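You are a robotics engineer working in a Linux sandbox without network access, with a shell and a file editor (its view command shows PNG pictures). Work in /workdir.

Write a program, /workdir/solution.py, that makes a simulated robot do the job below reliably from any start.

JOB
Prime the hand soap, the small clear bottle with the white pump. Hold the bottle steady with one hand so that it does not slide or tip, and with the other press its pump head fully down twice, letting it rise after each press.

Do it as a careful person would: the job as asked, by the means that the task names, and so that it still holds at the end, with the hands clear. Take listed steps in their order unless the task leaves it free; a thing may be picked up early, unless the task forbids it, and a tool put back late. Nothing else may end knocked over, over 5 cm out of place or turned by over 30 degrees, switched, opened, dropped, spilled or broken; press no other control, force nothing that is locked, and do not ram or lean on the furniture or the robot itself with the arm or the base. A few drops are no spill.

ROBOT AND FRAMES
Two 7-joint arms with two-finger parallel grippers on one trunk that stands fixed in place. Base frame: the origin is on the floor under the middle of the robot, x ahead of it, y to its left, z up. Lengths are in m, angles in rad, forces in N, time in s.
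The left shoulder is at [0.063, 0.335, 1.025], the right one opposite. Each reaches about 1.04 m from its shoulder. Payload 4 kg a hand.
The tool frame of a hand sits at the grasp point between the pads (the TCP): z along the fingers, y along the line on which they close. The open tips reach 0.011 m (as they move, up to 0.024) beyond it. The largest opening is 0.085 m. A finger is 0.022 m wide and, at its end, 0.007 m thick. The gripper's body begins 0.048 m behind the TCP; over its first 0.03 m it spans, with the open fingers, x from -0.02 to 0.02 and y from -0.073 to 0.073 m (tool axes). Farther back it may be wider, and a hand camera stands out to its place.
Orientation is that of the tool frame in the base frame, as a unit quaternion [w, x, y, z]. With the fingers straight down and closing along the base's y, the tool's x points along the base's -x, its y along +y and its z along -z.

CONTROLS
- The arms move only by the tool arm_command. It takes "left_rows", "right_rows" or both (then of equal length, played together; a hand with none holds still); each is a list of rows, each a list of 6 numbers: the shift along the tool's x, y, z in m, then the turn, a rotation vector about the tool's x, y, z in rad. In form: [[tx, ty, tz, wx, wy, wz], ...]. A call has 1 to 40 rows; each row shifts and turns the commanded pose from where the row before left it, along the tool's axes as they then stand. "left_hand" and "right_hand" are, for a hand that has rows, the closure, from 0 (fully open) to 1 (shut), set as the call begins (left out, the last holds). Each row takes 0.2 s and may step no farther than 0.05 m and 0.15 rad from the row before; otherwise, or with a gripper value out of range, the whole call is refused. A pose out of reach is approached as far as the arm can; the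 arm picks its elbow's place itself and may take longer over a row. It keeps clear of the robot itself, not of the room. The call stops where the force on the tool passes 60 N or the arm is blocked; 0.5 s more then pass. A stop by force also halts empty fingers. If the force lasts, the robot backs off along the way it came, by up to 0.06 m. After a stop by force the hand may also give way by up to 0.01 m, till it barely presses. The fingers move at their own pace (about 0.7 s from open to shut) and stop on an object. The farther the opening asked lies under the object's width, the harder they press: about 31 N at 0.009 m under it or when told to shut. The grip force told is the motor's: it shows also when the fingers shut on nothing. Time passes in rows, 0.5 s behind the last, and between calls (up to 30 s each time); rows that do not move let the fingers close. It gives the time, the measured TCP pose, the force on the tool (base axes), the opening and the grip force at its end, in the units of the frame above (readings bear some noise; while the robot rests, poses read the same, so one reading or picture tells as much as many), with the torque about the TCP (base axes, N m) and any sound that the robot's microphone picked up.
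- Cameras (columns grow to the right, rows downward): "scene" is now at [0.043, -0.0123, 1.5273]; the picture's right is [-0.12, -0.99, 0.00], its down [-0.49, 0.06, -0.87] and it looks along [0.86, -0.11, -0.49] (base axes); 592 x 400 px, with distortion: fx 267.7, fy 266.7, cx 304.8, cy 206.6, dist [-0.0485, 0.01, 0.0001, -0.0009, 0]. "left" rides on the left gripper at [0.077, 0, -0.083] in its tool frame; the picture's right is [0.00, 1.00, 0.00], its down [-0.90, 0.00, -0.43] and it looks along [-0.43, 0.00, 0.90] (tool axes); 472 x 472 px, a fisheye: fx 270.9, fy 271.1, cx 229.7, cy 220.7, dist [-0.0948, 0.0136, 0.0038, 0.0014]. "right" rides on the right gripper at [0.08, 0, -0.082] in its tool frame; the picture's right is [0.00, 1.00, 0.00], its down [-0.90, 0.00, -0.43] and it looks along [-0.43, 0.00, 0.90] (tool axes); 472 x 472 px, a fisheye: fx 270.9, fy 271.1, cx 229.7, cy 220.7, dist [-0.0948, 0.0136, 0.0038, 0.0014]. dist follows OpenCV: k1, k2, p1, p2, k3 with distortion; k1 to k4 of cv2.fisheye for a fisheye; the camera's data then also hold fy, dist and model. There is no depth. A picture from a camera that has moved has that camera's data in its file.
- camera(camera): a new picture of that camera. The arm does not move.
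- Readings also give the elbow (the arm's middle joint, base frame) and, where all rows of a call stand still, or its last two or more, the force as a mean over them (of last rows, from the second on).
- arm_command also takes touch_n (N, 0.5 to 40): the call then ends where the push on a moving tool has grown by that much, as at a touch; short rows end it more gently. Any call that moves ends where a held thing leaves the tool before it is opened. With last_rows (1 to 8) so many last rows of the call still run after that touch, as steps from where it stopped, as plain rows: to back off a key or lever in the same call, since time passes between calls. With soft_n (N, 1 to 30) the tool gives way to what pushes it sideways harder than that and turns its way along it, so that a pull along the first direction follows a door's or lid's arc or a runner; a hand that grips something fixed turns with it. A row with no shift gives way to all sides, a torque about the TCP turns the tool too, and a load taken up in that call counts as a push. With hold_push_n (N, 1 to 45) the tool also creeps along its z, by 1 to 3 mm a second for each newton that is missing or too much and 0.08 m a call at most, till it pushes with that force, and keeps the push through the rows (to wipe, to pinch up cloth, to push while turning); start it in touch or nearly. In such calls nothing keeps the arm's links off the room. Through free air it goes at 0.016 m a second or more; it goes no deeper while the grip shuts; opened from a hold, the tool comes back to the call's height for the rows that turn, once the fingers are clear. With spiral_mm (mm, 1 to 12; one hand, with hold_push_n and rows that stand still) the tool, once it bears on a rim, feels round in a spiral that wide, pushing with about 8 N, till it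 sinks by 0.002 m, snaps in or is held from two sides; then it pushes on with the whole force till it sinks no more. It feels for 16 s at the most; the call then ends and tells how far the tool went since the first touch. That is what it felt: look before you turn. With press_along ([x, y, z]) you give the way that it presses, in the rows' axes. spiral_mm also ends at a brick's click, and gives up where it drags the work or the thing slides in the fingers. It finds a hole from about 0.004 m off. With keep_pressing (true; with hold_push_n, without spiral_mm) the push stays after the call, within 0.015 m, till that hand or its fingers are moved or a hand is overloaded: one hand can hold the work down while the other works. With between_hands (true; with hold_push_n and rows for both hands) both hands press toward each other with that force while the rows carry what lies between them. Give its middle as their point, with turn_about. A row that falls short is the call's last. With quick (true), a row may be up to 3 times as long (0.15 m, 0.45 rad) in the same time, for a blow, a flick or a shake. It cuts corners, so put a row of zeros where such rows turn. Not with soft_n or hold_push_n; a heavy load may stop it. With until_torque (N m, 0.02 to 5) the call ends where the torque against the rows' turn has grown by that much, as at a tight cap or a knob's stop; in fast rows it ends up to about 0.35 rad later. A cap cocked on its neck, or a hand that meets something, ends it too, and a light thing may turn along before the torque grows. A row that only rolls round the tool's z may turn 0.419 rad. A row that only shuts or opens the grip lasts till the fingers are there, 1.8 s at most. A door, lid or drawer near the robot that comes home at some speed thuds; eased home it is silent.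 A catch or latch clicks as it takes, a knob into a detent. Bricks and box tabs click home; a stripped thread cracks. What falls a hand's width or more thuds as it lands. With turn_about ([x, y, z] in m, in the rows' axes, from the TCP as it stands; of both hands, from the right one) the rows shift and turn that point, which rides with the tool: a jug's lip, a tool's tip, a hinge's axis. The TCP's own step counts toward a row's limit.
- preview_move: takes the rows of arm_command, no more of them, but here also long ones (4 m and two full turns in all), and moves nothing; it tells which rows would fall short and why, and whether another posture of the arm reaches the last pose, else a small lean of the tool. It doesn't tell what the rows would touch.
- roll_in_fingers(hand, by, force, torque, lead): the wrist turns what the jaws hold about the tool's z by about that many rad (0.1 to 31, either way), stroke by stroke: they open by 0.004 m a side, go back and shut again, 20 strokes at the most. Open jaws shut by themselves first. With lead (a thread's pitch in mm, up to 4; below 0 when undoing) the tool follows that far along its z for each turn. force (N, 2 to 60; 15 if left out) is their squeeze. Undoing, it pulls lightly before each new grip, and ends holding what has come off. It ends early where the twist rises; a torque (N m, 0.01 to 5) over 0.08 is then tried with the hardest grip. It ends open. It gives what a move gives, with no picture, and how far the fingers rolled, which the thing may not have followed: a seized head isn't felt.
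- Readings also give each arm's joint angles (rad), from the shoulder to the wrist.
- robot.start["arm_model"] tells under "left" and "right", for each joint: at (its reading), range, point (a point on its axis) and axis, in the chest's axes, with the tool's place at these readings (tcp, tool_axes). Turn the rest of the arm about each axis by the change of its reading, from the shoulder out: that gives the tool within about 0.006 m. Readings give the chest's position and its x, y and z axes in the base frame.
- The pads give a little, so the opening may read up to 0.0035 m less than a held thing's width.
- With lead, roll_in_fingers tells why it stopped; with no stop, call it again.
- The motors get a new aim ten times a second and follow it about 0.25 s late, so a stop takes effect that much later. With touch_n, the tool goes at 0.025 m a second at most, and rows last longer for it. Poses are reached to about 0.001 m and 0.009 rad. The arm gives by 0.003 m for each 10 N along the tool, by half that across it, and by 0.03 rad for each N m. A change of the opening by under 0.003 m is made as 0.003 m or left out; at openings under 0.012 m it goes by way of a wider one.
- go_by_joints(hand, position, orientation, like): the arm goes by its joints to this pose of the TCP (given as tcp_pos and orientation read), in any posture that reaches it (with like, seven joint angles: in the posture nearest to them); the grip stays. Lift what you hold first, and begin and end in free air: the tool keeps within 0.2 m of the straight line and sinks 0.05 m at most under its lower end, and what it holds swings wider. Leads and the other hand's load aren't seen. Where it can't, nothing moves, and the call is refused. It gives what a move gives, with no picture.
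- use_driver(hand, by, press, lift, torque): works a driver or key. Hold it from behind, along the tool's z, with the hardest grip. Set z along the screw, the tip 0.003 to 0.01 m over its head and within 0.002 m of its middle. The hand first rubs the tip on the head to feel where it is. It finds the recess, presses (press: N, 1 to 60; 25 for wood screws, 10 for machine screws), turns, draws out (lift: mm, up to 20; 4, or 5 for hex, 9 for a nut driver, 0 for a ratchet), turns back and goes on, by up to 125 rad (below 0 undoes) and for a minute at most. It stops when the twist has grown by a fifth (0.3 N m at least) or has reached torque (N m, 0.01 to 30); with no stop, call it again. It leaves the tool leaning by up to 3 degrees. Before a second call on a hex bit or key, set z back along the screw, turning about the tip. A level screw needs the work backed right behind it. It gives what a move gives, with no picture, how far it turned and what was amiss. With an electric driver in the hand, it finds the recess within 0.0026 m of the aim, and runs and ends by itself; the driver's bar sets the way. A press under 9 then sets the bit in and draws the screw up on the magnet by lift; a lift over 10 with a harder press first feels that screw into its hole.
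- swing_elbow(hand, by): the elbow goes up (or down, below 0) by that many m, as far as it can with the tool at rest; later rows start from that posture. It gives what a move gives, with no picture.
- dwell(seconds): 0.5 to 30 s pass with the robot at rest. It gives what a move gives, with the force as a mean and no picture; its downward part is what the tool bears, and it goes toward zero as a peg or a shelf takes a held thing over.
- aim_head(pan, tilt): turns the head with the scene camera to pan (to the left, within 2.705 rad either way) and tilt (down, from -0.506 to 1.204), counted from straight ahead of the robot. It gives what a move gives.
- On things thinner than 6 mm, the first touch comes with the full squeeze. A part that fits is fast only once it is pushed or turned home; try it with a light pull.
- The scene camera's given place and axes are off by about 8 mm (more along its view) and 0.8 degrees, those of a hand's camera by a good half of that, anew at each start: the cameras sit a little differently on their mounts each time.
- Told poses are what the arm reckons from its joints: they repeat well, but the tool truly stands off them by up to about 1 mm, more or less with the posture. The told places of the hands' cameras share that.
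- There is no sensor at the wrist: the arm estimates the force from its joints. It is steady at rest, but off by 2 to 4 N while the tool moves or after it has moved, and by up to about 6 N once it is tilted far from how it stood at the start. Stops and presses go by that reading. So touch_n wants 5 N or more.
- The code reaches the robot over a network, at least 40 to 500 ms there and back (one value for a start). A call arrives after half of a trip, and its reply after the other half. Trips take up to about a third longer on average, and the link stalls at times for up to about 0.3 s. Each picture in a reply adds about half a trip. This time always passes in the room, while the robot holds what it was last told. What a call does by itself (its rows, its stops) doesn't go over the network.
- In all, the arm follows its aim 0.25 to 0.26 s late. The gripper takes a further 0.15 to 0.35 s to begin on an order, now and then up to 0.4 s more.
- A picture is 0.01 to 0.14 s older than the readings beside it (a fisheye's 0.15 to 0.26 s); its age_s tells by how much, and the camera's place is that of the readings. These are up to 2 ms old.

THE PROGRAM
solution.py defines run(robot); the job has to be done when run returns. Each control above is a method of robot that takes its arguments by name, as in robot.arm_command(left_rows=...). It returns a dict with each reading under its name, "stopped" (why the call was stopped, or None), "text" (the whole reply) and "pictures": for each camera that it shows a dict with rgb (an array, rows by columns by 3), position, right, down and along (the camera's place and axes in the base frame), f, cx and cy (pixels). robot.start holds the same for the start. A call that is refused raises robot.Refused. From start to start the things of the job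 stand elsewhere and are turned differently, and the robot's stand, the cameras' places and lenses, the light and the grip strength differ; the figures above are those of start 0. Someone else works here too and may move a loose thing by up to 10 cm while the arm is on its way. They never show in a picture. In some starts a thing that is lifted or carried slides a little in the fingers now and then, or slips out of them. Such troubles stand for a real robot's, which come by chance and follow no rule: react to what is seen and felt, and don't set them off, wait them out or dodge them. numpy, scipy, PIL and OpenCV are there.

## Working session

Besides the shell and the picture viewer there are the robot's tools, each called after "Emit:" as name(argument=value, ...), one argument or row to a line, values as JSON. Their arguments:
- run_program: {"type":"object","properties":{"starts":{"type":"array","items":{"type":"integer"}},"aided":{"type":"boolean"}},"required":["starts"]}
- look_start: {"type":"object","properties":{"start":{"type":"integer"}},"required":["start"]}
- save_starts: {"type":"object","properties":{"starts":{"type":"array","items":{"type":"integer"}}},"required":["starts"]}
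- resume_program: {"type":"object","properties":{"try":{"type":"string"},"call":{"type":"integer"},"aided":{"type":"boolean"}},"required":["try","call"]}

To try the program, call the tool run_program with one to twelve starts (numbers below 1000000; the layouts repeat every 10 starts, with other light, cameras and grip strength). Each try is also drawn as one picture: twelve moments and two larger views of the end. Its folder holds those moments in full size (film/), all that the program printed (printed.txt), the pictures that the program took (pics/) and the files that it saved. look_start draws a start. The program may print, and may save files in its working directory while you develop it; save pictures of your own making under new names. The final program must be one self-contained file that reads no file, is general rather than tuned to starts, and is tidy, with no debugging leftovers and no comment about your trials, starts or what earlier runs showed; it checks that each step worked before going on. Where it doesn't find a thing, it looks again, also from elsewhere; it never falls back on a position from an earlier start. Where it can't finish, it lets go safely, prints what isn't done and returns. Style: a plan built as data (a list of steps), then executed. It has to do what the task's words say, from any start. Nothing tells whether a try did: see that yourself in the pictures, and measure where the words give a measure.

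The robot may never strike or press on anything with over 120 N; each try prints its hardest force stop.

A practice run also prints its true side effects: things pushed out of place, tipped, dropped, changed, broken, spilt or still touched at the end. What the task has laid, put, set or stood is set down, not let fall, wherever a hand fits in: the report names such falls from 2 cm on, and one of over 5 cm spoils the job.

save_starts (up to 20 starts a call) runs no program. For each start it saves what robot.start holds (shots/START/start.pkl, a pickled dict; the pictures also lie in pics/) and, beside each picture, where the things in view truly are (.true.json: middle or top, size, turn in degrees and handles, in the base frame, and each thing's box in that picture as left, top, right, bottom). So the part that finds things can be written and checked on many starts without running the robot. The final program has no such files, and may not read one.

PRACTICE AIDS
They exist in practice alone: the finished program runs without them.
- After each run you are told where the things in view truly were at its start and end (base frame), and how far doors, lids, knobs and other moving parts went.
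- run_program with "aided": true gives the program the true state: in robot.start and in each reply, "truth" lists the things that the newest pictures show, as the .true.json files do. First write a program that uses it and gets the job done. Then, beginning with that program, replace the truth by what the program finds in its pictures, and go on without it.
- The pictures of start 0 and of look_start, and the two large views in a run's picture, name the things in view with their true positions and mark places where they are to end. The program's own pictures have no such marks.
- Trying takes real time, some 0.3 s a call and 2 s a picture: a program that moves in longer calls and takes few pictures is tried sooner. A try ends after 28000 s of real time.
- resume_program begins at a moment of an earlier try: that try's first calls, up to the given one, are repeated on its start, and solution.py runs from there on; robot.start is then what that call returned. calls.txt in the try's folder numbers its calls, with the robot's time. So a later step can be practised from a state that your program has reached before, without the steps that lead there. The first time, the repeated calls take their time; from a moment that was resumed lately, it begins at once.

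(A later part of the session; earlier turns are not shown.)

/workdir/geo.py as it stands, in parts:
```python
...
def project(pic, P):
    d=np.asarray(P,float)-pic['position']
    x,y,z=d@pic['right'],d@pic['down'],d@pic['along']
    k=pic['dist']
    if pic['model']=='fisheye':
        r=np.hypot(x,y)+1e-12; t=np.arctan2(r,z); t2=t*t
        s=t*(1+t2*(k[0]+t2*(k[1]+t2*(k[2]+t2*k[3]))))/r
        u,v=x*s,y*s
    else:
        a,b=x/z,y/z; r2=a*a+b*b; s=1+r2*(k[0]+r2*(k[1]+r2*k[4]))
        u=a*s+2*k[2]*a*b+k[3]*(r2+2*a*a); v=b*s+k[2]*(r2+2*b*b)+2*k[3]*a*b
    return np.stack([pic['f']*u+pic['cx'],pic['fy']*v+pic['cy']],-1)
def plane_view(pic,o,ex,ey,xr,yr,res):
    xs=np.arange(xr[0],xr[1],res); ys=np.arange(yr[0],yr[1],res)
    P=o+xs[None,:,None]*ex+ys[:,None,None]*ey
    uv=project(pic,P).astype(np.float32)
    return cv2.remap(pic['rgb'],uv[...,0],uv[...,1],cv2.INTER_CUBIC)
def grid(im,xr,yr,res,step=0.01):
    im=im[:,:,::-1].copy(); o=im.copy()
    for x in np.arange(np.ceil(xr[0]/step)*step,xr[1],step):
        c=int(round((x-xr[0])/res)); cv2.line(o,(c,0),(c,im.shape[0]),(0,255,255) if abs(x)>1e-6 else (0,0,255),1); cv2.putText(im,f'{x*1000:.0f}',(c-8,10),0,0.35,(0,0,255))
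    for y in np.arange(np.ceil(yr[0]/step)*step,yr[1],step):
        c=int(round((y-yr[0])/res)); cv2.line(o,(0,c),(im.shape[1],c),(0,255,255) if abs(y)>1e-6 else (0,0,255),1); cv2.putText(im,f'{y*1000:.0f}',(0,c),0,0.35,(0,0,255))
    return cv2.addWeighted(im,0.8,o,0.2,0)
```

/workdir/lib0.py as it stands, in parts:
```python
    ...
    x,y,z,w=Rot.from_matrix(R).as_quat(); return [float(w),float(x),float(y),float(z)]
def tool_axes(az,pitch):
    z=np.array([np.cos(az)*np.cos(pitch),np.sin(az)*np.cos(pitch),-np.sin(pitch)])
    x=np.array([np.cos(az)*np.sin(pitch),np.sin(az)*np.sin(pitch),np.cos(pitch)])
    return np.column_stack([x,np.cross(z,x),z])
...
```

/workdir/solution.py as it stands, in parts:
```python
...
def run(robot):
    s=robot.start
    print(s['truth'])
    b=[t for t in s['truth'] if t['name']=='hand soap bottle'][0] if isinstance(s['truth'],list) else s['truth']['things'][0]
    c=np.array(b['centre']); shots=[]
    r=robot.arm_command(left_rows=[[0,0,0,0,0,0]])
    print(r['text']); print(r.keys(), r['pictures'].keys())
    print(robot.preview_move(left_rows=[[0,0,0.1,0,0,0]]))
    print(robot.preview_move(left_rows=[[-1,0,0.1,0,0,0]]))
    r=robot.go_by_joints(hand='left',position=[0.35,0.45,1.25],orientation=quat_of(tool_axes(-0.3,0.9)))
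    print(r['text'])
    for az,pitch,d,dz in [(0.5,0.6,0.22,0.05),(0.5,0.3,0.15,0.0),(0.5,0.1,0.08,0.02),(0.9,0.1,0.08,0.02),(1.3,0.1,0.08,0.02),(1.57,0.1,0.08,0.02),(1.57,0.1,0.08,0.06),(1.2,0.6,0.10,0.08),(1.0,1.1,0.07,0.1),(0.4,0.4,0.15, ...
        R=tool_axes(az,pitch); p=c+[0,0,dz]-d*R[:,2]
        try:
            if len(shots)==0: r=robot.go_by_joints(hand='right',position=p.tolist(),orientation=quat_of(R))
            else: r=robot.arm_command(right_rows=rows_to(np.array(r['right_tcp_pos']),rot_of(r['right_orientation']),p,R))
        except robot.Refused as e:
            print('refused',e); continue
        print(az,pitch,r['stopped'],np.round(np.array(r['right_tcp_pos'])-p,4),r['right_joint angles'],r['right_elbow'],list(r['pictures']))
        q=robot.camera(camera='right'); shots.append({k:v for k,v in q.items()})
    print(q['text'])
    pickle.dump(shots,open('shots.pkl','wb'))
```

View /workdir/tmp/a.png

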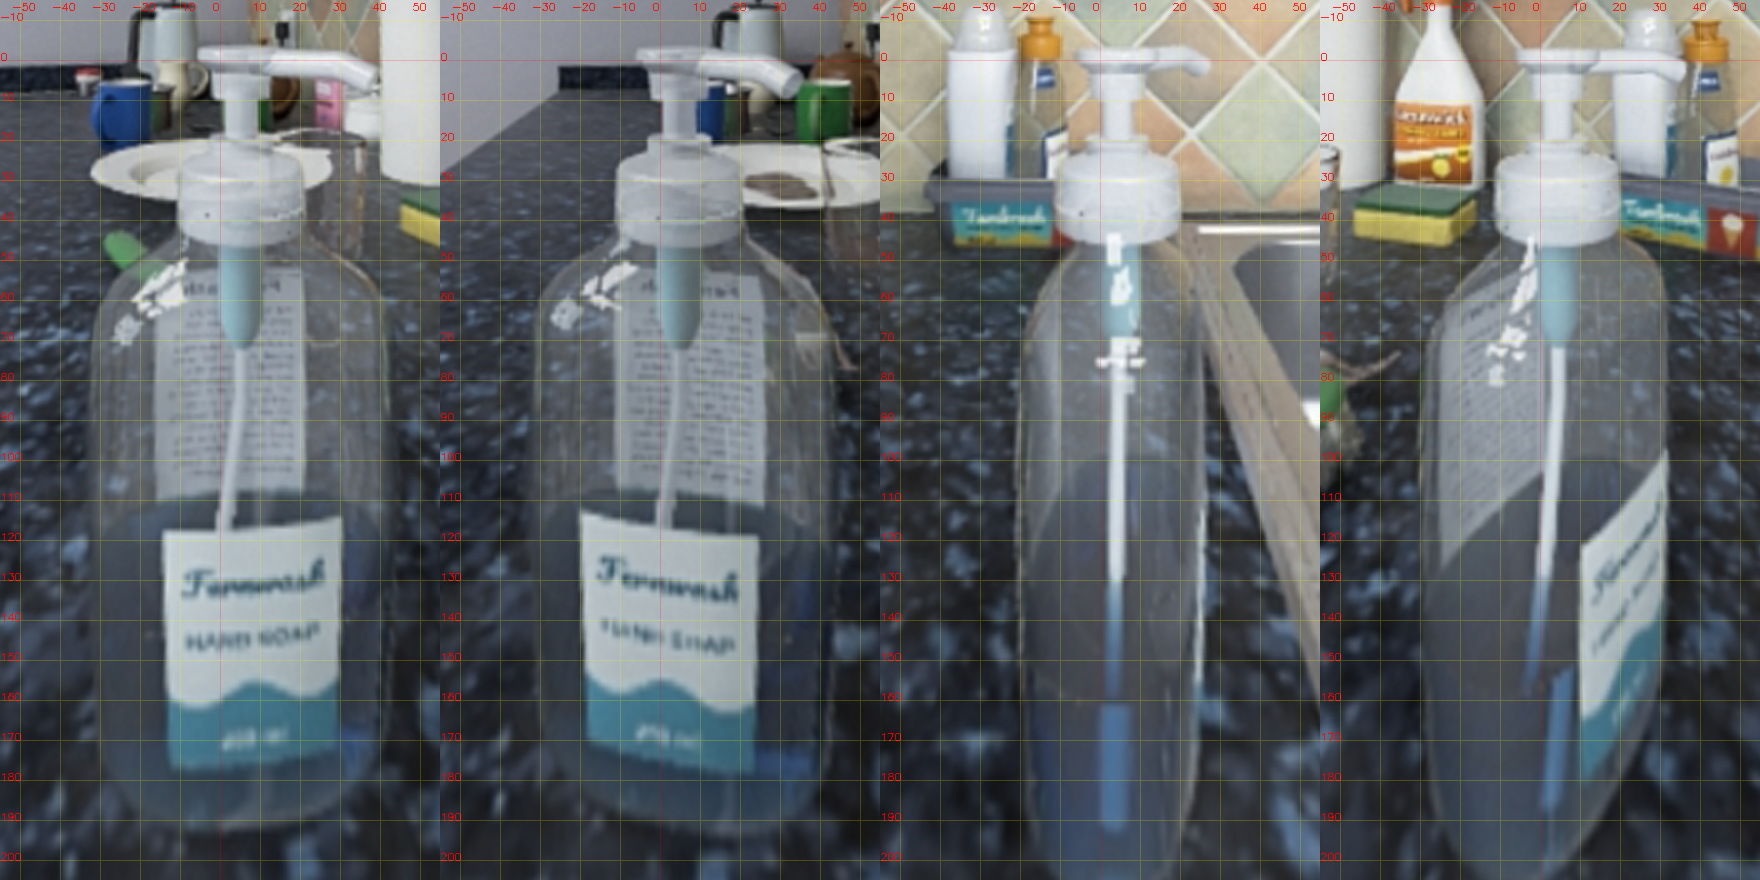

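View /workdir/tmp/b.png

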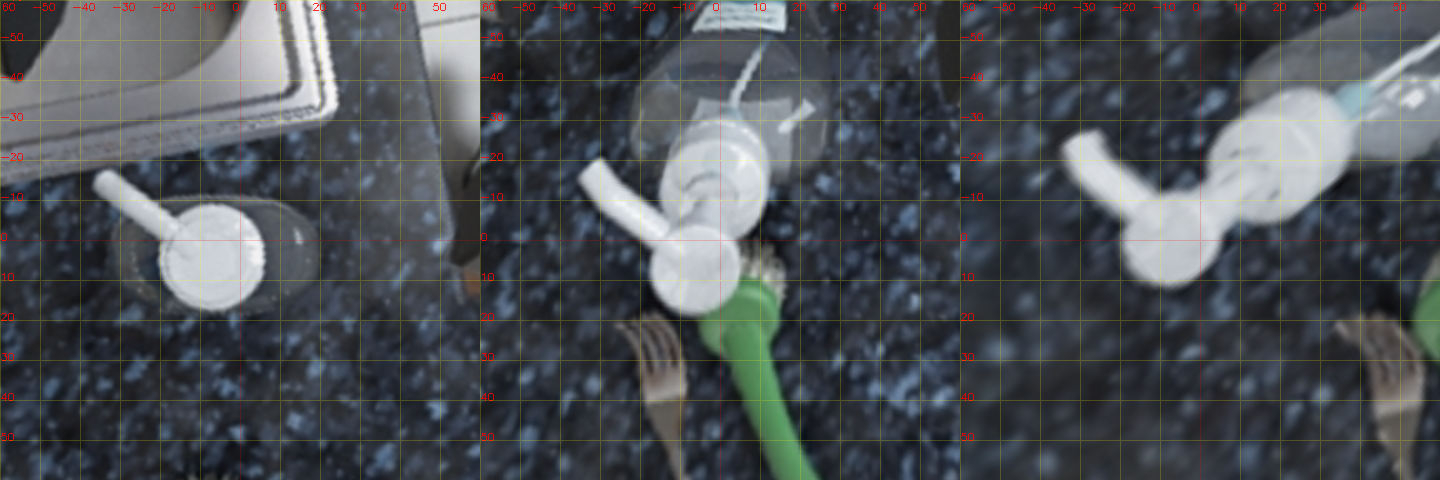

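```bash
cd /workdir; cat > cal0.py <<'EOF'
import numpy as np, cv2, pickle, time, itertools
from scipy.optimize import least_squares
from scipy.spatial.transform import Rotation as Rot
from geo import *
sh=pickle.load(open('runs/002_start0/shots.pkl','rb'))
pics=[s['pictures']['right'] for s in sh]
RES=0.0015; XR=(0.35,1.1); YR=(-0.35,0.6); H=0.91
xs=np.arange(*XR,RES); ys=np.arange(*YR,RES)
P=np.stack(np.broadcast_arrays(xs[:,None],ys[None,:],H),-1)
def ortho(p):
    uv=project(p,P).astype(np.float32)
    g=np.log(cv2.cvtColor(p['rgb'],cv2.COLOR_RGB2GRAY).astype(np.float32)+20)
    o=cv2.remap(g,uv[...,0],uv[...,1],cv2.INTER_LINEAR)
    o=cv2.GaussianBlur(o,(0,0),1.0)-cv2.GaussianBlur(o,(0,0),5)
    return o
O=[ortho(p) for p in pics]
def sub(m):
    _,v,_,(j,i)=cv2.minMaxLoc(m)
    if not(0<i<m.shape[0]-1 and 0<j<m.shape[1]-1): return 0,None
    f=lambda a,b,c:0.5*(a-c)/min(a-2*b+c,-1e-9)
    return v,np.array([i+f(*m[i-1:i+2,j]),j+f(*m[i,j-1:j+2])])
def match(a,b,T=16,S=16):
    out=[]
    for i in range(T+S,len(xs)-T-S,2*T):
        for j in range(T+S,len(ys)-T-S,2*T):
            t=a[i-T:i+T+1,j-T:j+T+1]
            if t.std()<0.02: continue
            v,d=sub(cv2.matchTemplate(b[i-T-S:i+T+S+1,j-T-S:j+T+S+1],t,cv2.TM_CCOEFF_NORMED))
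            if v>0.7: out.append([P[i,j],P[i,j]+[*((d-S)*RES),0]])
    return np.array(out)
def axes(p):
    u,_,vt=np.linalg.svd(np.column_stack([p['right'],p['down'],p['along']])); return u@vt
def solve(ids):
    M=[]
    for a,b in itertools.combinations(ids,2):
        m=match(O[a],O[b])
        if len(m): M.append((a,b,(m[:,0]-pics[a]['position'])@axes(pics[a]),(m[:,1]-pics[b]['position'])@axes(pics[b])))
    def hit(p,d,x):
        A=axes(p); o=p['position']+A@x[:3]; r=d@(A@Rot.from_rotvec(x[3:6]).as_matrix()).T
        return o+r*((x[6]-o[2])/r[:,2:])
    def res(x):
        r=[((hit(pics[a],da,x)-hit(pics[b],db,x))[:,:2]/0.001).ravel() for a,b,da,db in M]
        return np.concatenate(r+[x[:3]/0.003,x[3:6]/0.006])
    s=least_squares(res,[0,0,0,0,0,0,H],loss='cauchy',x_scale=0.001)
    print(ids,sum(len(m[2]) for m in M),np.round(s.x*1000,2),'med res',np.median(np.abs(s.fun)))
    return s.x
t=time.time()
x=solve(list(range(11))); print(time.time()-t)
solve([0,1,8]); solve([0,7,10]); solve([1,5,8]); solve([0,9,8,2])
out=[]
for p in pics:
    A=axes(p); q=dict(p); q['position']=p['position']+A@x[:3]; B=A@Rot.from_rotvec(x[3:6]).as_matrix(); q['right'],q['down'],q['along']=B.T; out.append(q)
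pickle.dump(out,open('tmp/cal.pkl','wb'))
c=np.array([0.693,-0.042,1.095]); o=[]
for i in (4,5,10,2):
    p=out[i]; d=c-p['position']; d[2]=0; d/=np.linalg.norm(d)
    ex=np.array([d[1],-d[0],0]); xr=(-.025,.045); yr=(-.01,.06)
    o.append(grid(plane_view(p,c,ex,np.array([0,0,-1.]),xr,yr,.00015),xr,yr,.00015,0.005))
o2=[]
for i in (8,7,0,9):
    p=out[i]; xr=(-.045,.025)
    y=np.radians(170); u=np.array([np.cos(y),np.sin(y),0]); v=np.array([np.sin(y),-np.cos(y),0])
    o2.append(grid(plane_view(p,c,u,v,xr,xr,.00015),xr,xr,.00015,0.005))
cv2.imwrite('tmp/a.png',np.vstack([np.hstack(o),np.hstack(o2)]))
EOF
python3 cal0.py
```

```text
[0, 1, 2, 3, 4, 5, 6, 7, 8, 9, 10] 3437 [ -3.24   7.9   -7.87   3.38  -4.54   2.69 912.65] med res 0.8141544930182348
4.423240661621094
[0, 1, 8] 260 [ -1.5    9.56 -11.91   4.95  -4.02  -5.3  911.13] med res 0.6328679137613813
[0, 7, 10] 200 [ -3.56   8.34  -7.42   4.31  -4.95   4.98 912.95] med res 0.4838772603492636
[1, 5, 8] 153 [-5.1500e+00  6.7600e+00  7.0000e+00  3.5900e+00 -1.1000e+01 -7.1000e-01
  9.1714e+02] med res 0.5103637184250276
[0, 9, 8, 2] 458 [ -1.05  11.08 -10.74   6.26  -1.83  -1.85 909.46] med res 0.7551501160437263
```

View /workdir/tmp/a.png

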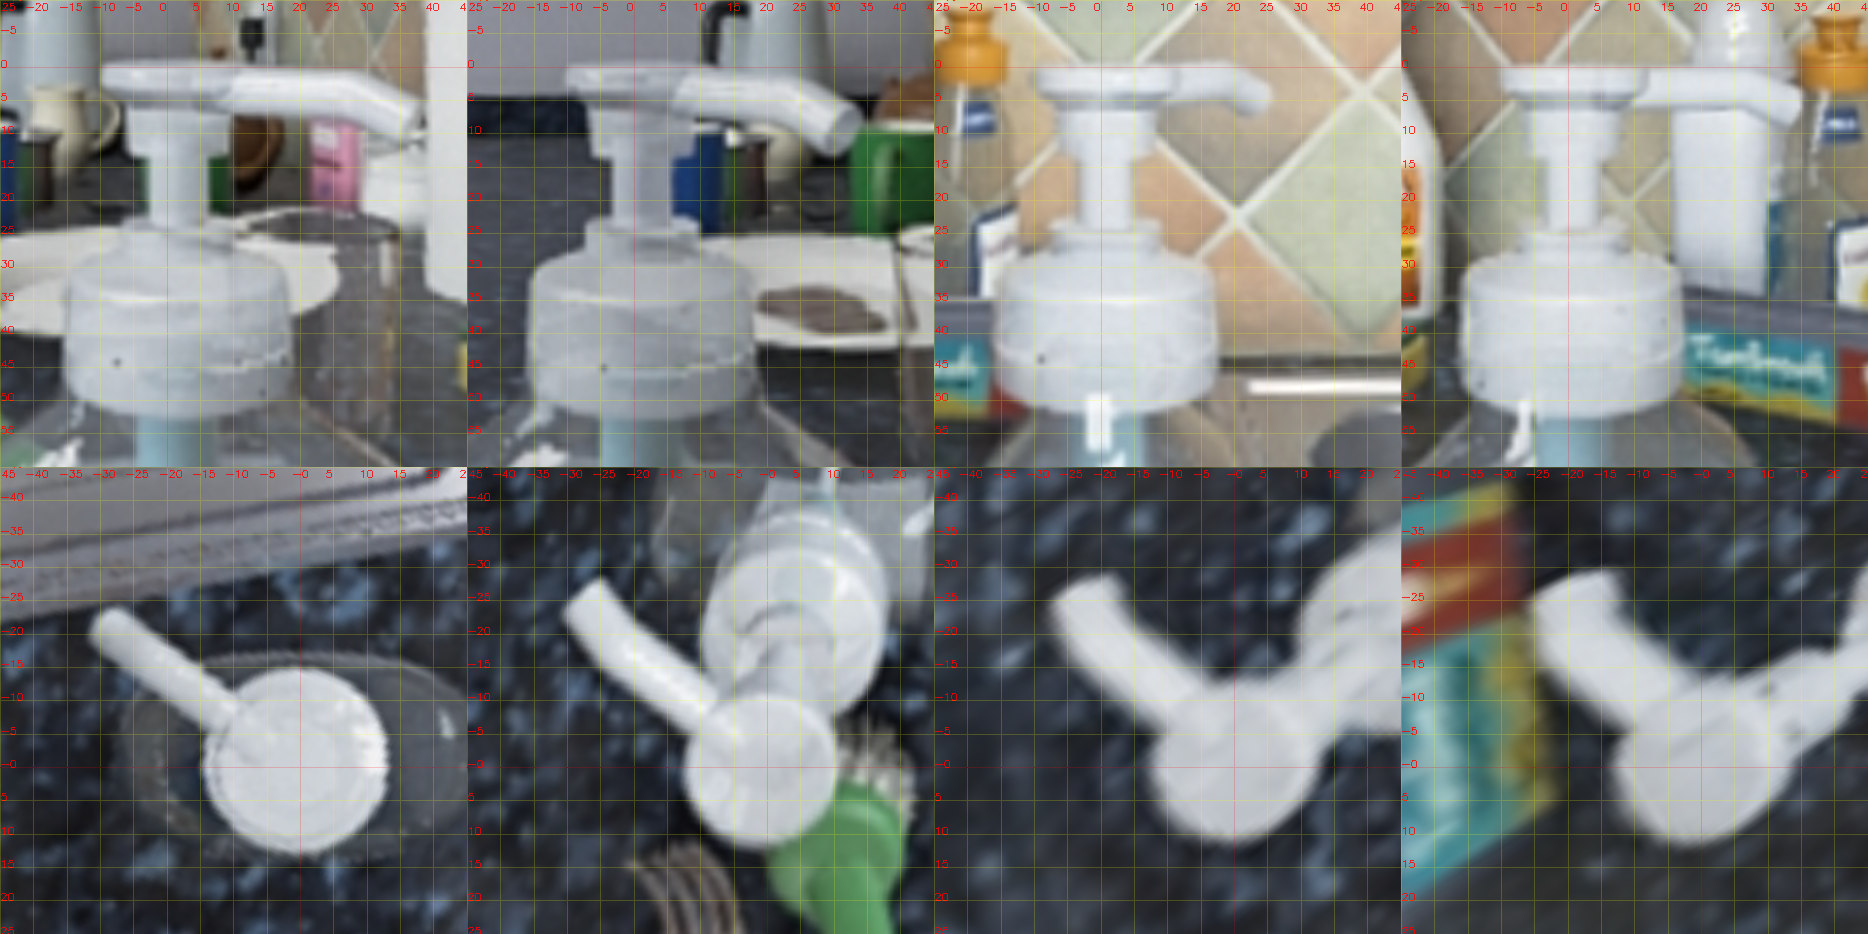

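```bash
cd /workdir; mkdir -p src; cat > src/10_head.py <<'EOF'
"""Prime the hand soap: one hand holds the bottle, the other presses its pump twice.

The cameras are first calibrated against each other on the worktop's grain. The bottle is
found by the outline of its white pump, and looked at again before every move near it.
"""
import itertools
from dataclasses import dataclass

import cv2
import numpy as np
from scipy import ndimage
from scipy.optimize import least_squares
from scipy.spatial.transform import Rotation

HANDS = ("left", "right")
OTHER = {"left": "right", "right": "left"}
SIDE = {"left": 1.0, "right": -1.0}
UP = np.array([0.0, 0.0, 1.0])

# The bottle, in m. Depths count down from the top of the risen pump head.
HEIGHT = 0.185
BODY_THICKNESS = 0.046
COLLAR_WIDTH = 0.032
STROKE = 0.010
NOZZLE_TO_BODY = np.radians(143)      # from the body's long axis to the nozzle
HEAD_SHAPE = [(0.0, 0.004, 0.0105), (0.004, 0.013, 0.006), (0.013, 0.024, 0.004)]
COLLAR_SHAPE = [(0.024, 0.030, 0.008), (0.030, 0.032, 0.014), (0.032, 0.048, 0.016)]
NOZZLE_LINE = [(0.0, 0.003), (0.026, 0.004), (0.036, 0.008)]      # (reach, depth)
NOZZLE_RADIUS = 0.0033

# The lower edge of the shut fingertips in the tool frame: it presses the pump.
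FINGERTIP = np.array([-0.011, 0.0, 0.024])


# ---------------------------------------------------------------- poses

def heading(azimuth):
    return np.array([np.cos(azimuth), np.sin(azimuth), 0.0])


def wrap(angle):
    return (angle + np.pi) % (2 * np.pi) - np.pi


def tool_axes(azimuth, pitch):
    """Fingers along the azimuth and pitched down, closing level, with the camera on top."""
    z = heading(azimuth) * np.cos(pitch) - UP * np.sin(pitch)
    x = heading(azimuth) * np.sin(pitch) + UP * np.cos(pitch)
    return np.column_stack([x, np.cross(z, x), z])


def tool_pose(reading, hand):
    turn = Rotation.from_quat(reading[f"{hand}_orientation"], scalar_first=True)
    return np.array(reading[f"{hand}_tcp_pos"]), turn.as_matrix()


def rows_between(start, goal, step):
    """Rows of arm_command for a straight move, at most step long each."""
    shift = goal[0] - start[0]
    turn = Rotation.from_matrix(start[1].T @ goal[1]).as_rotvec()
    count = int(max(np.linalg.norm(shift) / step, np.linalg.norm(turn) / 0.08)) + 1
    axes = [start[1] @ Rotation.from_rotvec(turn * i / count).as_matrix() for i in range(count)]
    return [(np.append(shift @ a, turn) / count).tolist() for a in axes]


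@dataclass
class Bottle:
    top: np.ndarray       # middle of the risen pump head's top
    nozzle: float         # azimuth of the nozzle
    score: float = 0.0    # how well the pictures bear this out

    def differs(self, other, distance, angle):
        return (np.linalg.norm((self.top - other.top)[:2]) > distance
                or abs(wrap(self.nozzle - other.nozzle)) > angle)


EOF
cat > src/30_plan.py <<'EOF'
# ---------------------------------------------------------------- reach

# Balls (x, y, z, radius) round the hand and wrist, in the tool frame.
HAND_BALLS = np.array(
    [(0, 0, z, 0.05) for z in (-0.31, -0.26, -0.21, -0.16)]
    + [(0, 0, -0.12, 0.043), (0, 0, -0.085, 0.04), (0.08, 0, -0.1, 0.03)]
    + [(0.055, y, -0.16, 0.028) for y in (-0.03, 0.03)]
    + [(0, y, -0.05, 0.024) for y in (-0.04, 0.04)]
    + [(0, 0, z, 0.014) for z in (-0.02, 0.012)])
TRUNK_BALLS = np.array([(-0.08, 0, z, 0.06) for z in np.arange(0.8, 1.5, 0.1)] + [(-0.02, 0, 1.52, 0.11)])
CUPBOARD_FRONT, CUPBOARD_CLEAR = 0.78, 0.43     # nothing goes beyond this x that far above the worktop
SEEDS = np.array([(0.4 + swivel, 0.5, swivel, 1.6, roll, bend, -roll)
                  for swivel in (-0.9, -0.4, 0.1)
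                  for roll, bend in ((0, 0.9), (0, -0.9), (-1.4, 1.3), (1.4, -1.3), (1.4, 1.3), (-1.4, -1.3))])


class Arm:
    """Kinematics of one arm, for many postures at once."""

    def __init__(self, start, hand):
        model = start["arm_model"][hand]
        chest, origin = np.array(start["chest axes"]), np.array(start["chest position"])
        self.hand = hand
        self.at = np.array(model["at"])
        self.low, self.high = np.array(model["range"]).T
        self.points = np.array(model["point"]) @ chest + origin
        self.axes = np.array(model["axis"]) @ chest
        self.tcp = np.array(model["tcp"]) @ chest + origin
        self.tool = (np.array(model["tool_axes"]) @ chest).T

    def forward(self, joints):
        """Joint points, joint axes, TCP and tool axes."""
        turn, shift = Rotation.identity(len(joints)), np.zeros((len(joints), 3))
        points, axes = [], []
        for point, axis, angle in zip(self.points, self.axes, (joints - self.at).T):
            points.append(turn.apply(point) + shift)
            axes.append(turn.apply(axis))
            step = Rotation.from_rotvec(axes[-1] * angle[:, None])
            turn, shift = step * turn, step.apply(shift - points[-1]) + points[-1]
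        return np.stack(points, 1), np.stack(axes, 1), turn.apply(self.tcp) + shift, turn.as_matrix() @ self.tool

    def solve(self, joints, places, axes, rounds):
        """The postures nearest to joints for these poses, and whether they reach them."""
        for _ in range(rounds):
            points, joint_axes, tcp, tool = self.forward(joints)
            twist = Rotation.from_matrix(axes @ tool.transpose(0, 2, 1)).as_rotvec()
            miss = np.hstack([places - tcp, 0.3 * twist])
            jac = np.concatenate([np.cross(joint_axes, tcp[:, None] - points), 0.3 * joint_axes], 2)
            step = (jac @ np.linalg.solve(jac.transpose(0, 2, 1) @ jac + 2e-4 * np.eye(6), miss[..., None]))[..., 0]
            step /= np.maximum(1.0, np.abs(step).max(1, keepdims=True) / 0.3)
            joints = np.clip(joints + step, self.low, self.high)
        return joints, np.linalg.norm(miss, axis=1) < 0.002

    def balls(self, joints):
        """Balls (x, y, z, radius) that cover the arm and the hand."""
        points, _, tcp, tool = self.forward(joints)
        links = [points[:, a] + (points[:, b] - points[:, a]) * share
                 for a, b in ((1, 3), (3, 5)) for share in np.arange(0.0, 1.0, 0.2)]
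        hand = tcp[:, None] + HAND_BALLS[:, :3] @ tool.transpose(0, 2, 1)
        centres = np.concatenate([np.stack(links, 1), hand], 1)
        radii = np.append(np.full(len(links), 0.055), HAND_BALLS[:, 3])
        return np.dstack([centres, np.broadcast_to(radii, centres.shape[:2])])

    def strain(self, joints, worktop):
        """What a posture costs: joints near their ends, a straight wrist or elbow, tight room."""
        balls = self.balls(joints)
        x, z, radius = balls[..., 0], balls[..., 2] - worktop, balls[..., 3]
        elbow = self.forward(joints)[0][:, 3]
        return (shortfall(np.minimum(joints - self.low, self.high - joints).min(1), 0.06, 0.4)
                + shortfall(np.abs(joints[:, 5]), 0.1, 0.5)
                + shortfall(gap(balls, TRUNK_BALLS), 0.02, 0.08)
                + shortfall((z - radius).min(1), 0.04, 0.06)
                + shortfall(np.maximum(CUPBOARD_FRONT - x - radius, CUPBOARD_CLEAR - z - radius).min(1), 0.0, 0.04)
                + shortfall(elbow[:, 2] - worktop, 0.13, 0.3)
                + shortfall(elbow[:, 1] * SIDE[self.hand], 0.05, 0.3))

    def routes(self, paths, worktop):
        """For each path (poses joined by straight moves): cost and postures along it from every seed."""
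        places = np.repeat([[pose[0] for pose in path] for path in paths], len(SEEDS), 0)
        axes = np.repeat([[pose[1] for pose in path] for path in paths], len(SEEDS), 0)
        joints, cost, postures = np.tile(SEEDS, (len(paths), 1)), 0.0, []
        for i in reversed(range(places.shape[1])):
            solved, reached = self.solve(joints, places[:, i], axes[:, i], 15 if postures else 40)
            strain = np.where(reached, self.strain(solved, worktop), np.inf)
            if postures:
                strain += shortfall(1.6 - np.abs(solved - joints).max(1), 0.0, 0.8)
                strain[solved[:, 5] * joints[:, 5] < 0] = np.inf
            joints, cost = solved, np.maximum(cost, strain)
            postures.insert(0, joints)
        return cost.reshape(len(paths), -1), np.stack(postures, 1).reshape(len(paths), len(SEEDS), -1, 7)


def shortfall(value, least, enough):
    """No cost from enough on, rising to 1 at least, and endless below that."""
    return np.where(value < least, np.inf, np.clip((enough - value) / (enough - least), 0.0, 1.0) ** 2)


def gap(balls, others):
    """The smallest gap between two sets of balls; leading axes are broadcast."""
    a, b = balls[..., :, None, :], others[..., None, :, :]
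    return (np.linalg.norm(a[..., :3] - b[..., :3], axis=-1) - a[..., 3] - b[..., 3]).min((-1, -2))


@dataclass
class Hold:
    """A grip across the body's broad faces or, where that is out of reach, round the collar."""
    hand: str
    on_body: bool
    turn: float       # azimuth of the fingers: from the body's long axis, or outright for the collar
    pitch: float
    back: float       # how far behind the grip the hand comes down
    cost: float

    @property
    def width(self):
        return BODY_THICKNESS if self.on_body else COLLAR_WIDTH

    def path(self, bottle):
        """Poses: high up, before the bottle, round the bottle."""
        azimuth = self.turn + (bottle.nozzle - NOZZLE_TO_BODY if self.on_body else 0.0)
        ahead, axes = heading(azimuth), tool_axes(azimuth, self.pitch)
        grip = bottle.top - (0.095 * UP + 0.008 * ahead if self.on_body else 0.042 * UP + 0.008 * ahead)
        high = bottle.top + 0.11 * UP - self.back * ahead
        return [(high, axes), (grip + 0.04 * UP - self.back * ahead, axes), (grip, axes)]


@dataclass
class Press:
    """The way the shut fingertips come down on the pump head."""
    hand: str
    azimuth: float
    pitch: float
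    cost: float

    def pose(self, bottle, above):
        axes = tool_axes(self.azimuth, self.pitch)
        return bottle.top + above * UP - axes @ FINGERTIP, axes

    def path(self, bottle):
        """Poses: watching from behind, over the head, head pressed."""
        over, pressed = self.pose(bottle, 0.025), self.pose(bottle, -STROKE)
        watch = bottle.top + 0.11 * UP - (0.19 - 0.08 * self.pitch) * heading(self.azimuth)
        return [(watch, over[1]), over, pressed]


def ranked(arm, ways, bottle, keep):
    """The best (cost, way, postures) among the ways that this arm can go."""
    costs, postures = arm.routes([way.path(bottle) for way in ways], bottle.top[2] - HEIGHT)
    best = costs.argmin(1)
    found = [(costs[i, j] + way.cost, way, postures[i, j]) for i, (way, j) in enumerate(zip(ways, best))]
    return sorted((item for item in found if np.isfinite(item[0])), key=lambda item: item[0])[:keep]


def pairings(arms, bottle):
    """Workable (cost, hold, its postures, press, its postures), the best first."""
    found = []
    for hand in HANDS:
        holder, presser = arms[hand], arms[OTHER[hand]]
        outward = {h: np.arctan2(*(bottle.top - arms[h].points[1])[1::-1]) for h in HANDS}
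        holds = [Hold(hand, True, end + skew, pitch, back, 5 * abs(skew) + pitch + 10 * (0.11 - back))
                 for end in (0.0, np.pi) for skew in (0.0, -0.08, 0.08)
                 for pitch in (0.2, 0.33) for back in (0.11, 0.085)]
        holds += [Hold(hand, False, outward[hand] + turn, 0.12, 0.09, 3.0)
                  for turn in np.arange(-0.9, 1.0, 0.3)]
        presses = [Press(OTHER[hand], outward[OTHER[hand]] + turn, pitch, 0.5 * abs(pitch - 0.9))
                   for turn in np.arange(-0.9, 1.0, 0.3) for pitch in (0.25, 0.45, 0.65, 0.9)]
        presses = ranked(presser, presses, bottle, 16)
        for hold_cost, hold, hold_joints in ranked(holder, holds, bottle, 8):
            hold_balls = holder.balls(hold_joints)
            for press_cost, press, press_joints in presses:
                press_balls = presser.balls(press_joints)
                room = (shortfall(gap(hold_balls, press_balls[0]).min(), 0.035, 0.09)
                        + shortfall(gap(press_balls, hold_balls[-1]).min(), 0.012, 0.05))
                found.append((hold_cost + press_cost + room, hold, hold_joints, press, press_joints))
    return sorted((item for item in found if np.isfinite(item[0])), key=lambda item: item[0])


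EOF
cat src/10_head.py src/30_plan.py > tmp/planlib.py; cat > tplan.py <<'EOF'
import sys,pickle,time; sys.path.insert(0,'tmp')
from planlib import *
np.set_printoptions(precision=2,suppress=True,linewidth=200)
s=pickle.load(open('shots/0/start.pkl','rb'))
arms={h:Arm(s,h) for h in HANDS}
print(arms['right'].forward(np.array([[0.436, 0.654, 0.136, 2.321, -2.96, 1.314, 3.028]]))[2:])
L=[(.693,-.042,170),(.538,.096,-130),(.651,-.039,29),(.601,.062,155),(.85,.051,15),(.634,-.033,-138),(.874,-.104,74),(.604,.091,72),(.691,-.045,105),(.622,.087,100),(.5,0,0),(.95,0,90),(.85,.05,100),(.45,.15,10),(.97,-.15,0)]
for x,y,a in L:
    t=time.time(); b=Bottle(np.array([x,y,1.095]),np.radians(a)+NOZZLE_TO_BODY)
    P=pairings(arms,b)
    if not P: print(x,y,a,'NONE'); continue
    c,h,hj,p,pj=P[0]
    z=h.path(b)[2][1][:,2]
    print(x,y,a,len(P),'%.2f %.1fs'%(c,time.time()-t),h.hand,h.on_body,'az %.0f'%np.degrees(np.arctan2(z[1],z[0])),h.pitch,h.back,'| press az %.0f'%np.degrees(p.azimuth),p.pitch,'gap %.3f'%gap(arms[p.hand].balls(pj),arms[h.hand].balls(hj)[-1]).min())
    print('    ',hj[0],hj[2],pj[0],pj[2])
EOF
python3 tplan.py
```

```text
(array([[ 0.62, -0.08,  1.02]]), array([[[ 0.09,  0.48,  0.87],
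        [ 0.05, -0.88,  0.47],
        [ 0.99, -0.  , -0.1 ]]]))
0.693 -0.042 170 30 0.69 1.8s left True az -10 0.2 0.11 | press az 76 0.9 gap 0.025
     [ 0.12  0.51 -1.16  1.84 -1.12 -1.23  1.18] [ 0.24  0.98 -0.87  1.81 -0.64 -1.34  0.88] [-0.3   0.82 -1.15  0.58  0.25  1.6   0.92] [-0.16  0.91 -1.1   0.77  0.31  1.3   0.83]
0.538 0.096 -130 105 1.26 1.7s right True az 50 0.2 0.085 | press az -78 0.9 gap 0.045
     [-0.77  0.41 -1.63  2.14 -0.2  -0.36  0.59] [-0.1   0.98 -1.05  2.21 -0.01 -0.99  0.83] [-0.91  0.59 -1.45  1.24  0.04  1.4   0.98] [-0.64  0.64 -1.32  1.45  0.12  1.03  0.86]
0.651 -0.039 29 57 1.13 1.7s right True az 29 0.2 0.085 | press az -84 0.9 gap 0.045
     [-0.85  0.3  -1.48  2.12 -0.39 -0.45  0.63] [-0.24  0.94 -0.99  2.17 -0.13 -1.08  0.79] [-0.17  0.83 -1.17  0.58  0.27  1.61  0.91] [-0.03  0.91 -1.12  0.77  0.33  1.3   0.83]
0.601 0.062 155 71 3.55 1.7s left False az -78 0.12 0.09 | press az 88 0.9 gap 0.022
     [-0.76  0.65 -0.83  1.55  2.04 -1.18 -1.18] [-0.57  0.92 -0.82  1.71  1.93 -0.88 -0.78] [-0.21  0.78 -1.23  0.74  0.24  1.54  0.9 ] [-0.06  0.86 -1.16  0.92  0.31  1.23  0.81]
0.85 0.051 15 8 1.73 1.8s right True az 15 0.2 0.11 | press az -71 0.25 gap 0.028
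     [ 0.04  0.68 -1.    1.51 -0.98 -0.82  1.35] [ 0.14  1.14 -0.87  1.34 -0.51 -0.87  1.09] [-0.37  1.01 -0.53  0.52  2.29 -1.39 -1.71] [-0.16  1.15 -0.53  0.57  2.29 -1.12 -1.6 ]
0.634 -0.033 -138 123 0.88 1.8s right True az 42 0.2 0.085 | press az -84 0.9 gap 0.045
     [-1.02  0.56 -1.62  2.08 -0.03 -0.24  0.6 ] [-0.45  1.03 -1.11  2.15  0.12 -0.79  0.85] [-0.23  0.79 -1.2   0.68  0.25  1.56  0.9 ] [-0.08  0.88 -1.14  0.87  0.31  1.26  0.82]
0.874 -0.104 74 42 1.83 1.8s right True az 69 0.2 0.11 | press az -28 0.45 gap 0.040
     [-0.19  1.12  0.37  0.27  1.44 -1.54 -1.78] [-0.02  1.29  0.34  0.55  1.4  -1.37 -1.36] [-0.13  0.75 -1.27  1.31 -1.61 -0.69  2.19] [ 0.14  1.08 -1.15  0.88 -1.52 -0.63  2.36]
0.604 0.091 72 221 0.22 1.8s right True az 72 0.2 0.11 | press az -59 0.9 gap 0.045
     [-0.56  0.51 -0.93  1.71  1.85 -0.75 -1.16] [-0.23  0.98 -0.84  1.77  1.32 -0.54 -0.28] [-0.93  0.42 -1.35  1.36 -0.02  1.16  0.74] [-0.51  0.56 -1.12  1.43  0.17  0.86  0.56]
0.691 -0.045 105 135 0.21 1.8s left True az -75 0.2 0.11 | press az 42 0.9 gap 0.046
     [-0.43  0.68 -0.7   1.33  2.06 -1.   -1.35] [-0.25  1.06 -0.74  1.42  1.89 -0.69 -0.85] [-0.47  0.37 -1.01  1.28  0.13  1.01  0.29] [-0.13  0.61 -0.83  1.21  0.35  0.83  0.14]
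0.622 0.087 100 244 0.21 1.7s left True az -80 0.2 0.11 | press az 37 0.9 gap 0.046
     [-0.73  0.67 -0.73  1.36  2.16 -1.32 -1.31] [-0.54  0.99 -0.73  1.6   2.07 -0.93 -0.85] [-0.22  0.57 -1.57  1.34  0.95  1.2  -0.6 ] [ 0.05  0.8  -1.33  1.22  1.15  1.09 -0.64]
0.5 0 0 52 1.34 1.7s right True az 0 0.2 0.085 | press az -89 0.9 gap 0.026
     [ 0.78  0.25 -0.76  1.96 -1.57 -1.52  1.  ] [ 0.81  0.74 -0.55  2.16 -1.21 -1.6   0.43] [-0.65  0.62 -1.44  1.19  0.09  1.41  0.95] [-0.4   0.68 -1.31  1.39  0.17  1.05  0.83]
0.95 0 90 6 5.31 1.6s left False az -55 0.12 0.09 | press az 38 0.25 gap 0.019
     [-0.08  0.99 -0.29  0.65  1.93 -0.86 -1.61] [ 0.04  1.3  -0.31  0.46  1.87 -0.78 -1.46] [ 0.05  0.56 -0.05  1.34  1.55 -0.54 -1.36] [ 0.21  0.97  0.02  0.87  1.58 -0.45 -1.47]
0.85 0.05 100 37 3.83 1.6s left False az -37 0.12 0.09 | press az 43 0.45 gap 0.020
     [-0.03  0.5  -0.17  1.58  1.06 -0.59 -0.81] [ 0.11  0.85 -0.09  1.47  0.74 -0.72 -0.46] [-0.48  0.91 -1.58  1.33  1.16  0.62 -0.25] [-0.14  1.13 -1.38  1.02  1.29  0.54 -0.21]
0.45 0.15 10 78 1.86 1.7s right True az 10 0.2 0.085 | press az -77 0.9 gap 0.025
     [ 1.22  0.38 -0.45  1.74 -1.56 -1.46  1.08] [ 1.16  0.77 -0.32  1.89 -1.26 -1.41  0.55] [-1.4   0.53 -1.73  1.47 -0.06  1.42  1.08] [-1.08  0.51 -1.55  1.73 -0.05  1.    1.  ]
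0.97 -0.15 0 NONE
```

```bash
cd /workdir; cat src/10_head.py src/30_plan.py > solution.py; cat >> solution.py <<'EOF'
import pickle
def run(robot):
    np.set_printoptions(precision=4,suppress=True,linewidth=200)
    s=robot.start; st={'r':s}; shots=[]
    def truth(r): 
        t={x['name']:x for x in r['truth']}; return t
    t=truth(s); b=t['hand soap bottle']
    bottle=Bottle(np.array(b['centre'])+[0,0,0.105],np.radians(b['yaw'])+NOZZLE_TO_BODY)
    arms={h:Arm(s,h) for h in HANDS}
    def jump(h,pose,like):
        st['r']=robot.go_by_joints(hand=h,position=pose[0].tolist(),orientation=Rotation.from_matrix(pose[1]).as_quat(scalar_first=True).tolist(),like=list(map(float,like)))
        print('jump',h,st['r']['stopped'],st['r'][h+'_joint angles'],like)
    def move(h,pose,step=0.03,**kw):
        st['r']=robot.arm_command(**{h+'_rows':rows_between(tool_pose(st['r'],h),pose,step)+[[0]*6]*2},**kw)
        r=st['r']; print('move',h,r['stopped'],np.array(r[h+'_tcp_pos'])-pose[0],r[h+'_joint angles'],r[h+'_contact_force'])
    def look(*cams):
        for c in cams:
            r=robot.camera(camera=c); shots.append((c,r['pictures'][c],r['truth'],st['r'].get(c+'_tcp_pos')))
        print([(x['name'],x['centre'],x.get('yaw'),x.get('now')) for x in r['truth']])
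    for h in HANDS:
        pose=(np.array([0.42,0.24*SIDE[h],1.25]),tool_axes(-0.5*SIDE[h],0.6))
        c,j=arms[h].routes([[pose]],0.91)
        jump(h,pose,j[0,c[0].argmin(),0])
    robot.aim_head(pan=0,tilt=0.7)
    look('left','right','scene')
    c,hold,hj,press,pj=pairings(arms,bottle)[0]
    print(hold,press,hj,pj)
    H,P=hold.hand,press.hand
    jump(H,hold.path(bottle)[0],hj[0]); jump(P,press.path(bottle)[0],pj[0])
    st['r']=robot.arm_command(**{P+'_rows':[[0]*6]*4,P+'_hand':1.0})
    look(H,P)
    move(H,hold.path(bottle)[1]); look(H,P)
    move(H,hold.path(bottle)[2],0.015); look(H,P)
    for cl in (0.35,0.42,0.46,0.5,0.6):
        r=st['r']=robot.arm_command(**{H+'_rows':[[0]*6]*4,H+'_hand':cl})
        print(cl,r[H+'_gripper_width'],r[H+'_gripper_force'],r[H+'_mean force'],[(x['centre'],x.get('yaw')) for x in r['truth']][:1])
    look(H,P)
    move(P,press.pose(bottle,0.025)); look(H,P,'scene')
    move(P,press.pose(bottle,0.005),0.01)
    R=press.pose(bottle,0)[1]
    f0=st['r'][P+'_mean force'][2]
    for i in range(30):
        r=st['r']=robot.arm_command(**{P+'_rows':[[*(-0.001*UP@R),0,0,0]]+[[0]*6]*2})
        p,A=tool_pose(r,P); tr=truth(r)
        print(i,(p+A@FINGERTIP-bottle.top)*1000,r[P+'_mean force'],r[H+'_contact_force'],r[H+'_gripper_width'],tr.get('hand soap pump',{}).get('now'),r['stopped'])
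        if r[P+'_mean force'][2]-f0>42 or r['stopped']: break
    print(r['text'])
    look(H,P,'scene')
    move(P,press.pose(bottle,0.025),0.01); look(H,P)
    move(P,press.path(bottle)[0])
    st['r']=robot.arm_command(**{H+'_rows':[[0]*6]*4,H+'_hand':0.0})
    move(H,hold.path(bottle)[1]); move(H,hold.path(bottle)[0]); look(H,P)
    pickle.dump(shots,open('shots.pkl','wb'))
EOF
```

```text
(no output)
```

Emit:
run_program(
  starts=[7],
  aided=true,
)

```text
start 7: the program ran to its end; ended at 101 s after 71 calls; force stops 0; side effects: none; picture: runs/003_start7/film.png
truly, at the start (base frame, m): hand soap bottle middle [0.604, 0.091, 0.99], turned 72.0 degrees; hand soap pump middle [0.599, 0.087, 1.087], slid to -0.0 (shut 0.0, open 0.01)
truly, at the end (base frame, m): hand soap bottle middle [0.604, 0.092, 0.99], turned 72.0 degrees; hand soap pump middle [0.599, 0.088, 1.087], slid to -0.0 (shut 0.0, open 0.01); dish brush middle [0.71, 0.195, 0.93], turned -82.0 degrees; fork middle [0.775, 0.195, 0.921], turned -87.0 degrees; tumbler middle [0.85, 0.265, 0.956], turned -90.0 degrees
truly, parts that move: hand soap pump slides from 0 (shut) to 10 (open) mm: -0 at the start, -0 to 10.5 on the way, -0 at the end; cutlery drawer slides from 0 (shut) to 420 (open) mm: 0 at the start, 0 to 0 on the way, 0 at the end
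1.9] 0.0455 0.0105 None
29 [  1.2128  -0.7962 -11.654 ] [-1.97, 5.65, 21.21] [3.2, 2.1, -1.9] 0.0455 0.0105 None
t: 88.7
left_tcp_pos: [0.6015, 0.0957, 1.1089]
left_orientation: [0.159, 0.821, -0.462, 0.295]
left_contact_force: [-1.9, 5.6, 21.2]
left_mean force: [-1.97, 5.65, 21.21]
left_moment: [-0.44, 0.12, -0.12]
left_gripper_width: 0.0
left_gripper_force: 28.5
left_joint angles: [-0.503, 0.543, -1.091, 1.452, 0.127, 0.827, 0.592]
left_elbow: [0.242, 0.4402, 1.388]
right_tcp_pos: [0.6014, 0.0821, 1.0001]
right_orientation: [-0.374, 0.626, 0.454, 0.512]
right_contact_force: [3.2, 2.1, -1.9]
right_mean force: [3.22, 2.09, -1.89]
right_moment: [0.21, 0.01, 0.09]
right_gripper_width: 0.0455
right_gripper_force: 37.5
right_joint angles: [-0.243, 0.984, -0.846, 1.772, 1.326, -0.538, -0.281]
right_elbow: [0.3961, -0.4211, 1.262]
left joints allow a turn about the tool's z of: [3.142, -4.189]
chest position: [-0.0004, -0.0, 1.0251]
chest axes: [[1.0, 0.0, 0.0004], [0.0, 1.0, 0.0], [-0.0004, 0.0, 1.0]]
head pan, tilt: [0.0, 0.698]
[('hand soap bottle', [0.605, 0.091, 0.99], 72.0, None), ('hand soap pump', [0.6, 0.087, 1.077], None, 0.0105), ('dish brush', [0.71, 0.195, 0.93], -82.0, None), ('fork', [0.775, 0.195, 0.921], -87.0, None), ('cutlery drawer', [0.639, 0.282, 0.774], None, 0.0), ('tumbler', [0.85, 0.265, 0.956], -90.0, None), ('sponge', [0.98, 0.25, 0.926], None, None)]
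move left None [ 0.0003 -0.0003 -0.0136] [-0.473, 0.539, -1.082, 1.351, 0.117, 0.949, 0.576] [-0.3, 3.1, 0.6]
[('hand soap bottle', [0.604, 0.092, 0.99], 72.0, None), ('hand soap pump', [0.599, 0.088, 1.087], None, -0.0), ('dish brush', [0.71, 0.195, 0.93], -82.0, None), ('fork', [0.775, 0.195, 0.921], -87.0, None), ('cutlery drawer', [0.639, 0.282, 0.774], None, 0.0), ('tumbler', [0.85, 0.265, 0.956], -90.0, None), ('sponge', [0.98, 0.25, 0.926], None, None), ('dinner plate', [0.815, 0.47, 0.922], -90.0, None)]
move left None [0.0004 0.0002 0.0007] [-0.913, 0.408, -1.316, 1.347, -0.044, 1.168, 0.752] [0.8, 0.8, -0.4]
move right None [-0.0001  0.      0.    ] [-0.517, 0.833, -0.874, 1.932, 1.564, -0.649, -0.487] [1.2, 3.4, -2.8]
move right None [0.0006 0.0007 0.    ] [-0.541, 0.499, -0.897, 1.709, 1.841, -0.77, -1.164] [1.6, 4.3, -1.6]
[('hand soap bottle', [0.604, 0.092, 0.99], 72.0, None), ('hand soap pump', [0.599, 0.088, 1.087], None, -0.0), ('dish brush', [0.71, 0.195, 0.93], -82.0, None), ('fork', [0.775, 0.195, 0.921], -87.0, None), ('tumbler', [0.85, 0.265, 0.956], -90.0, None)]
```

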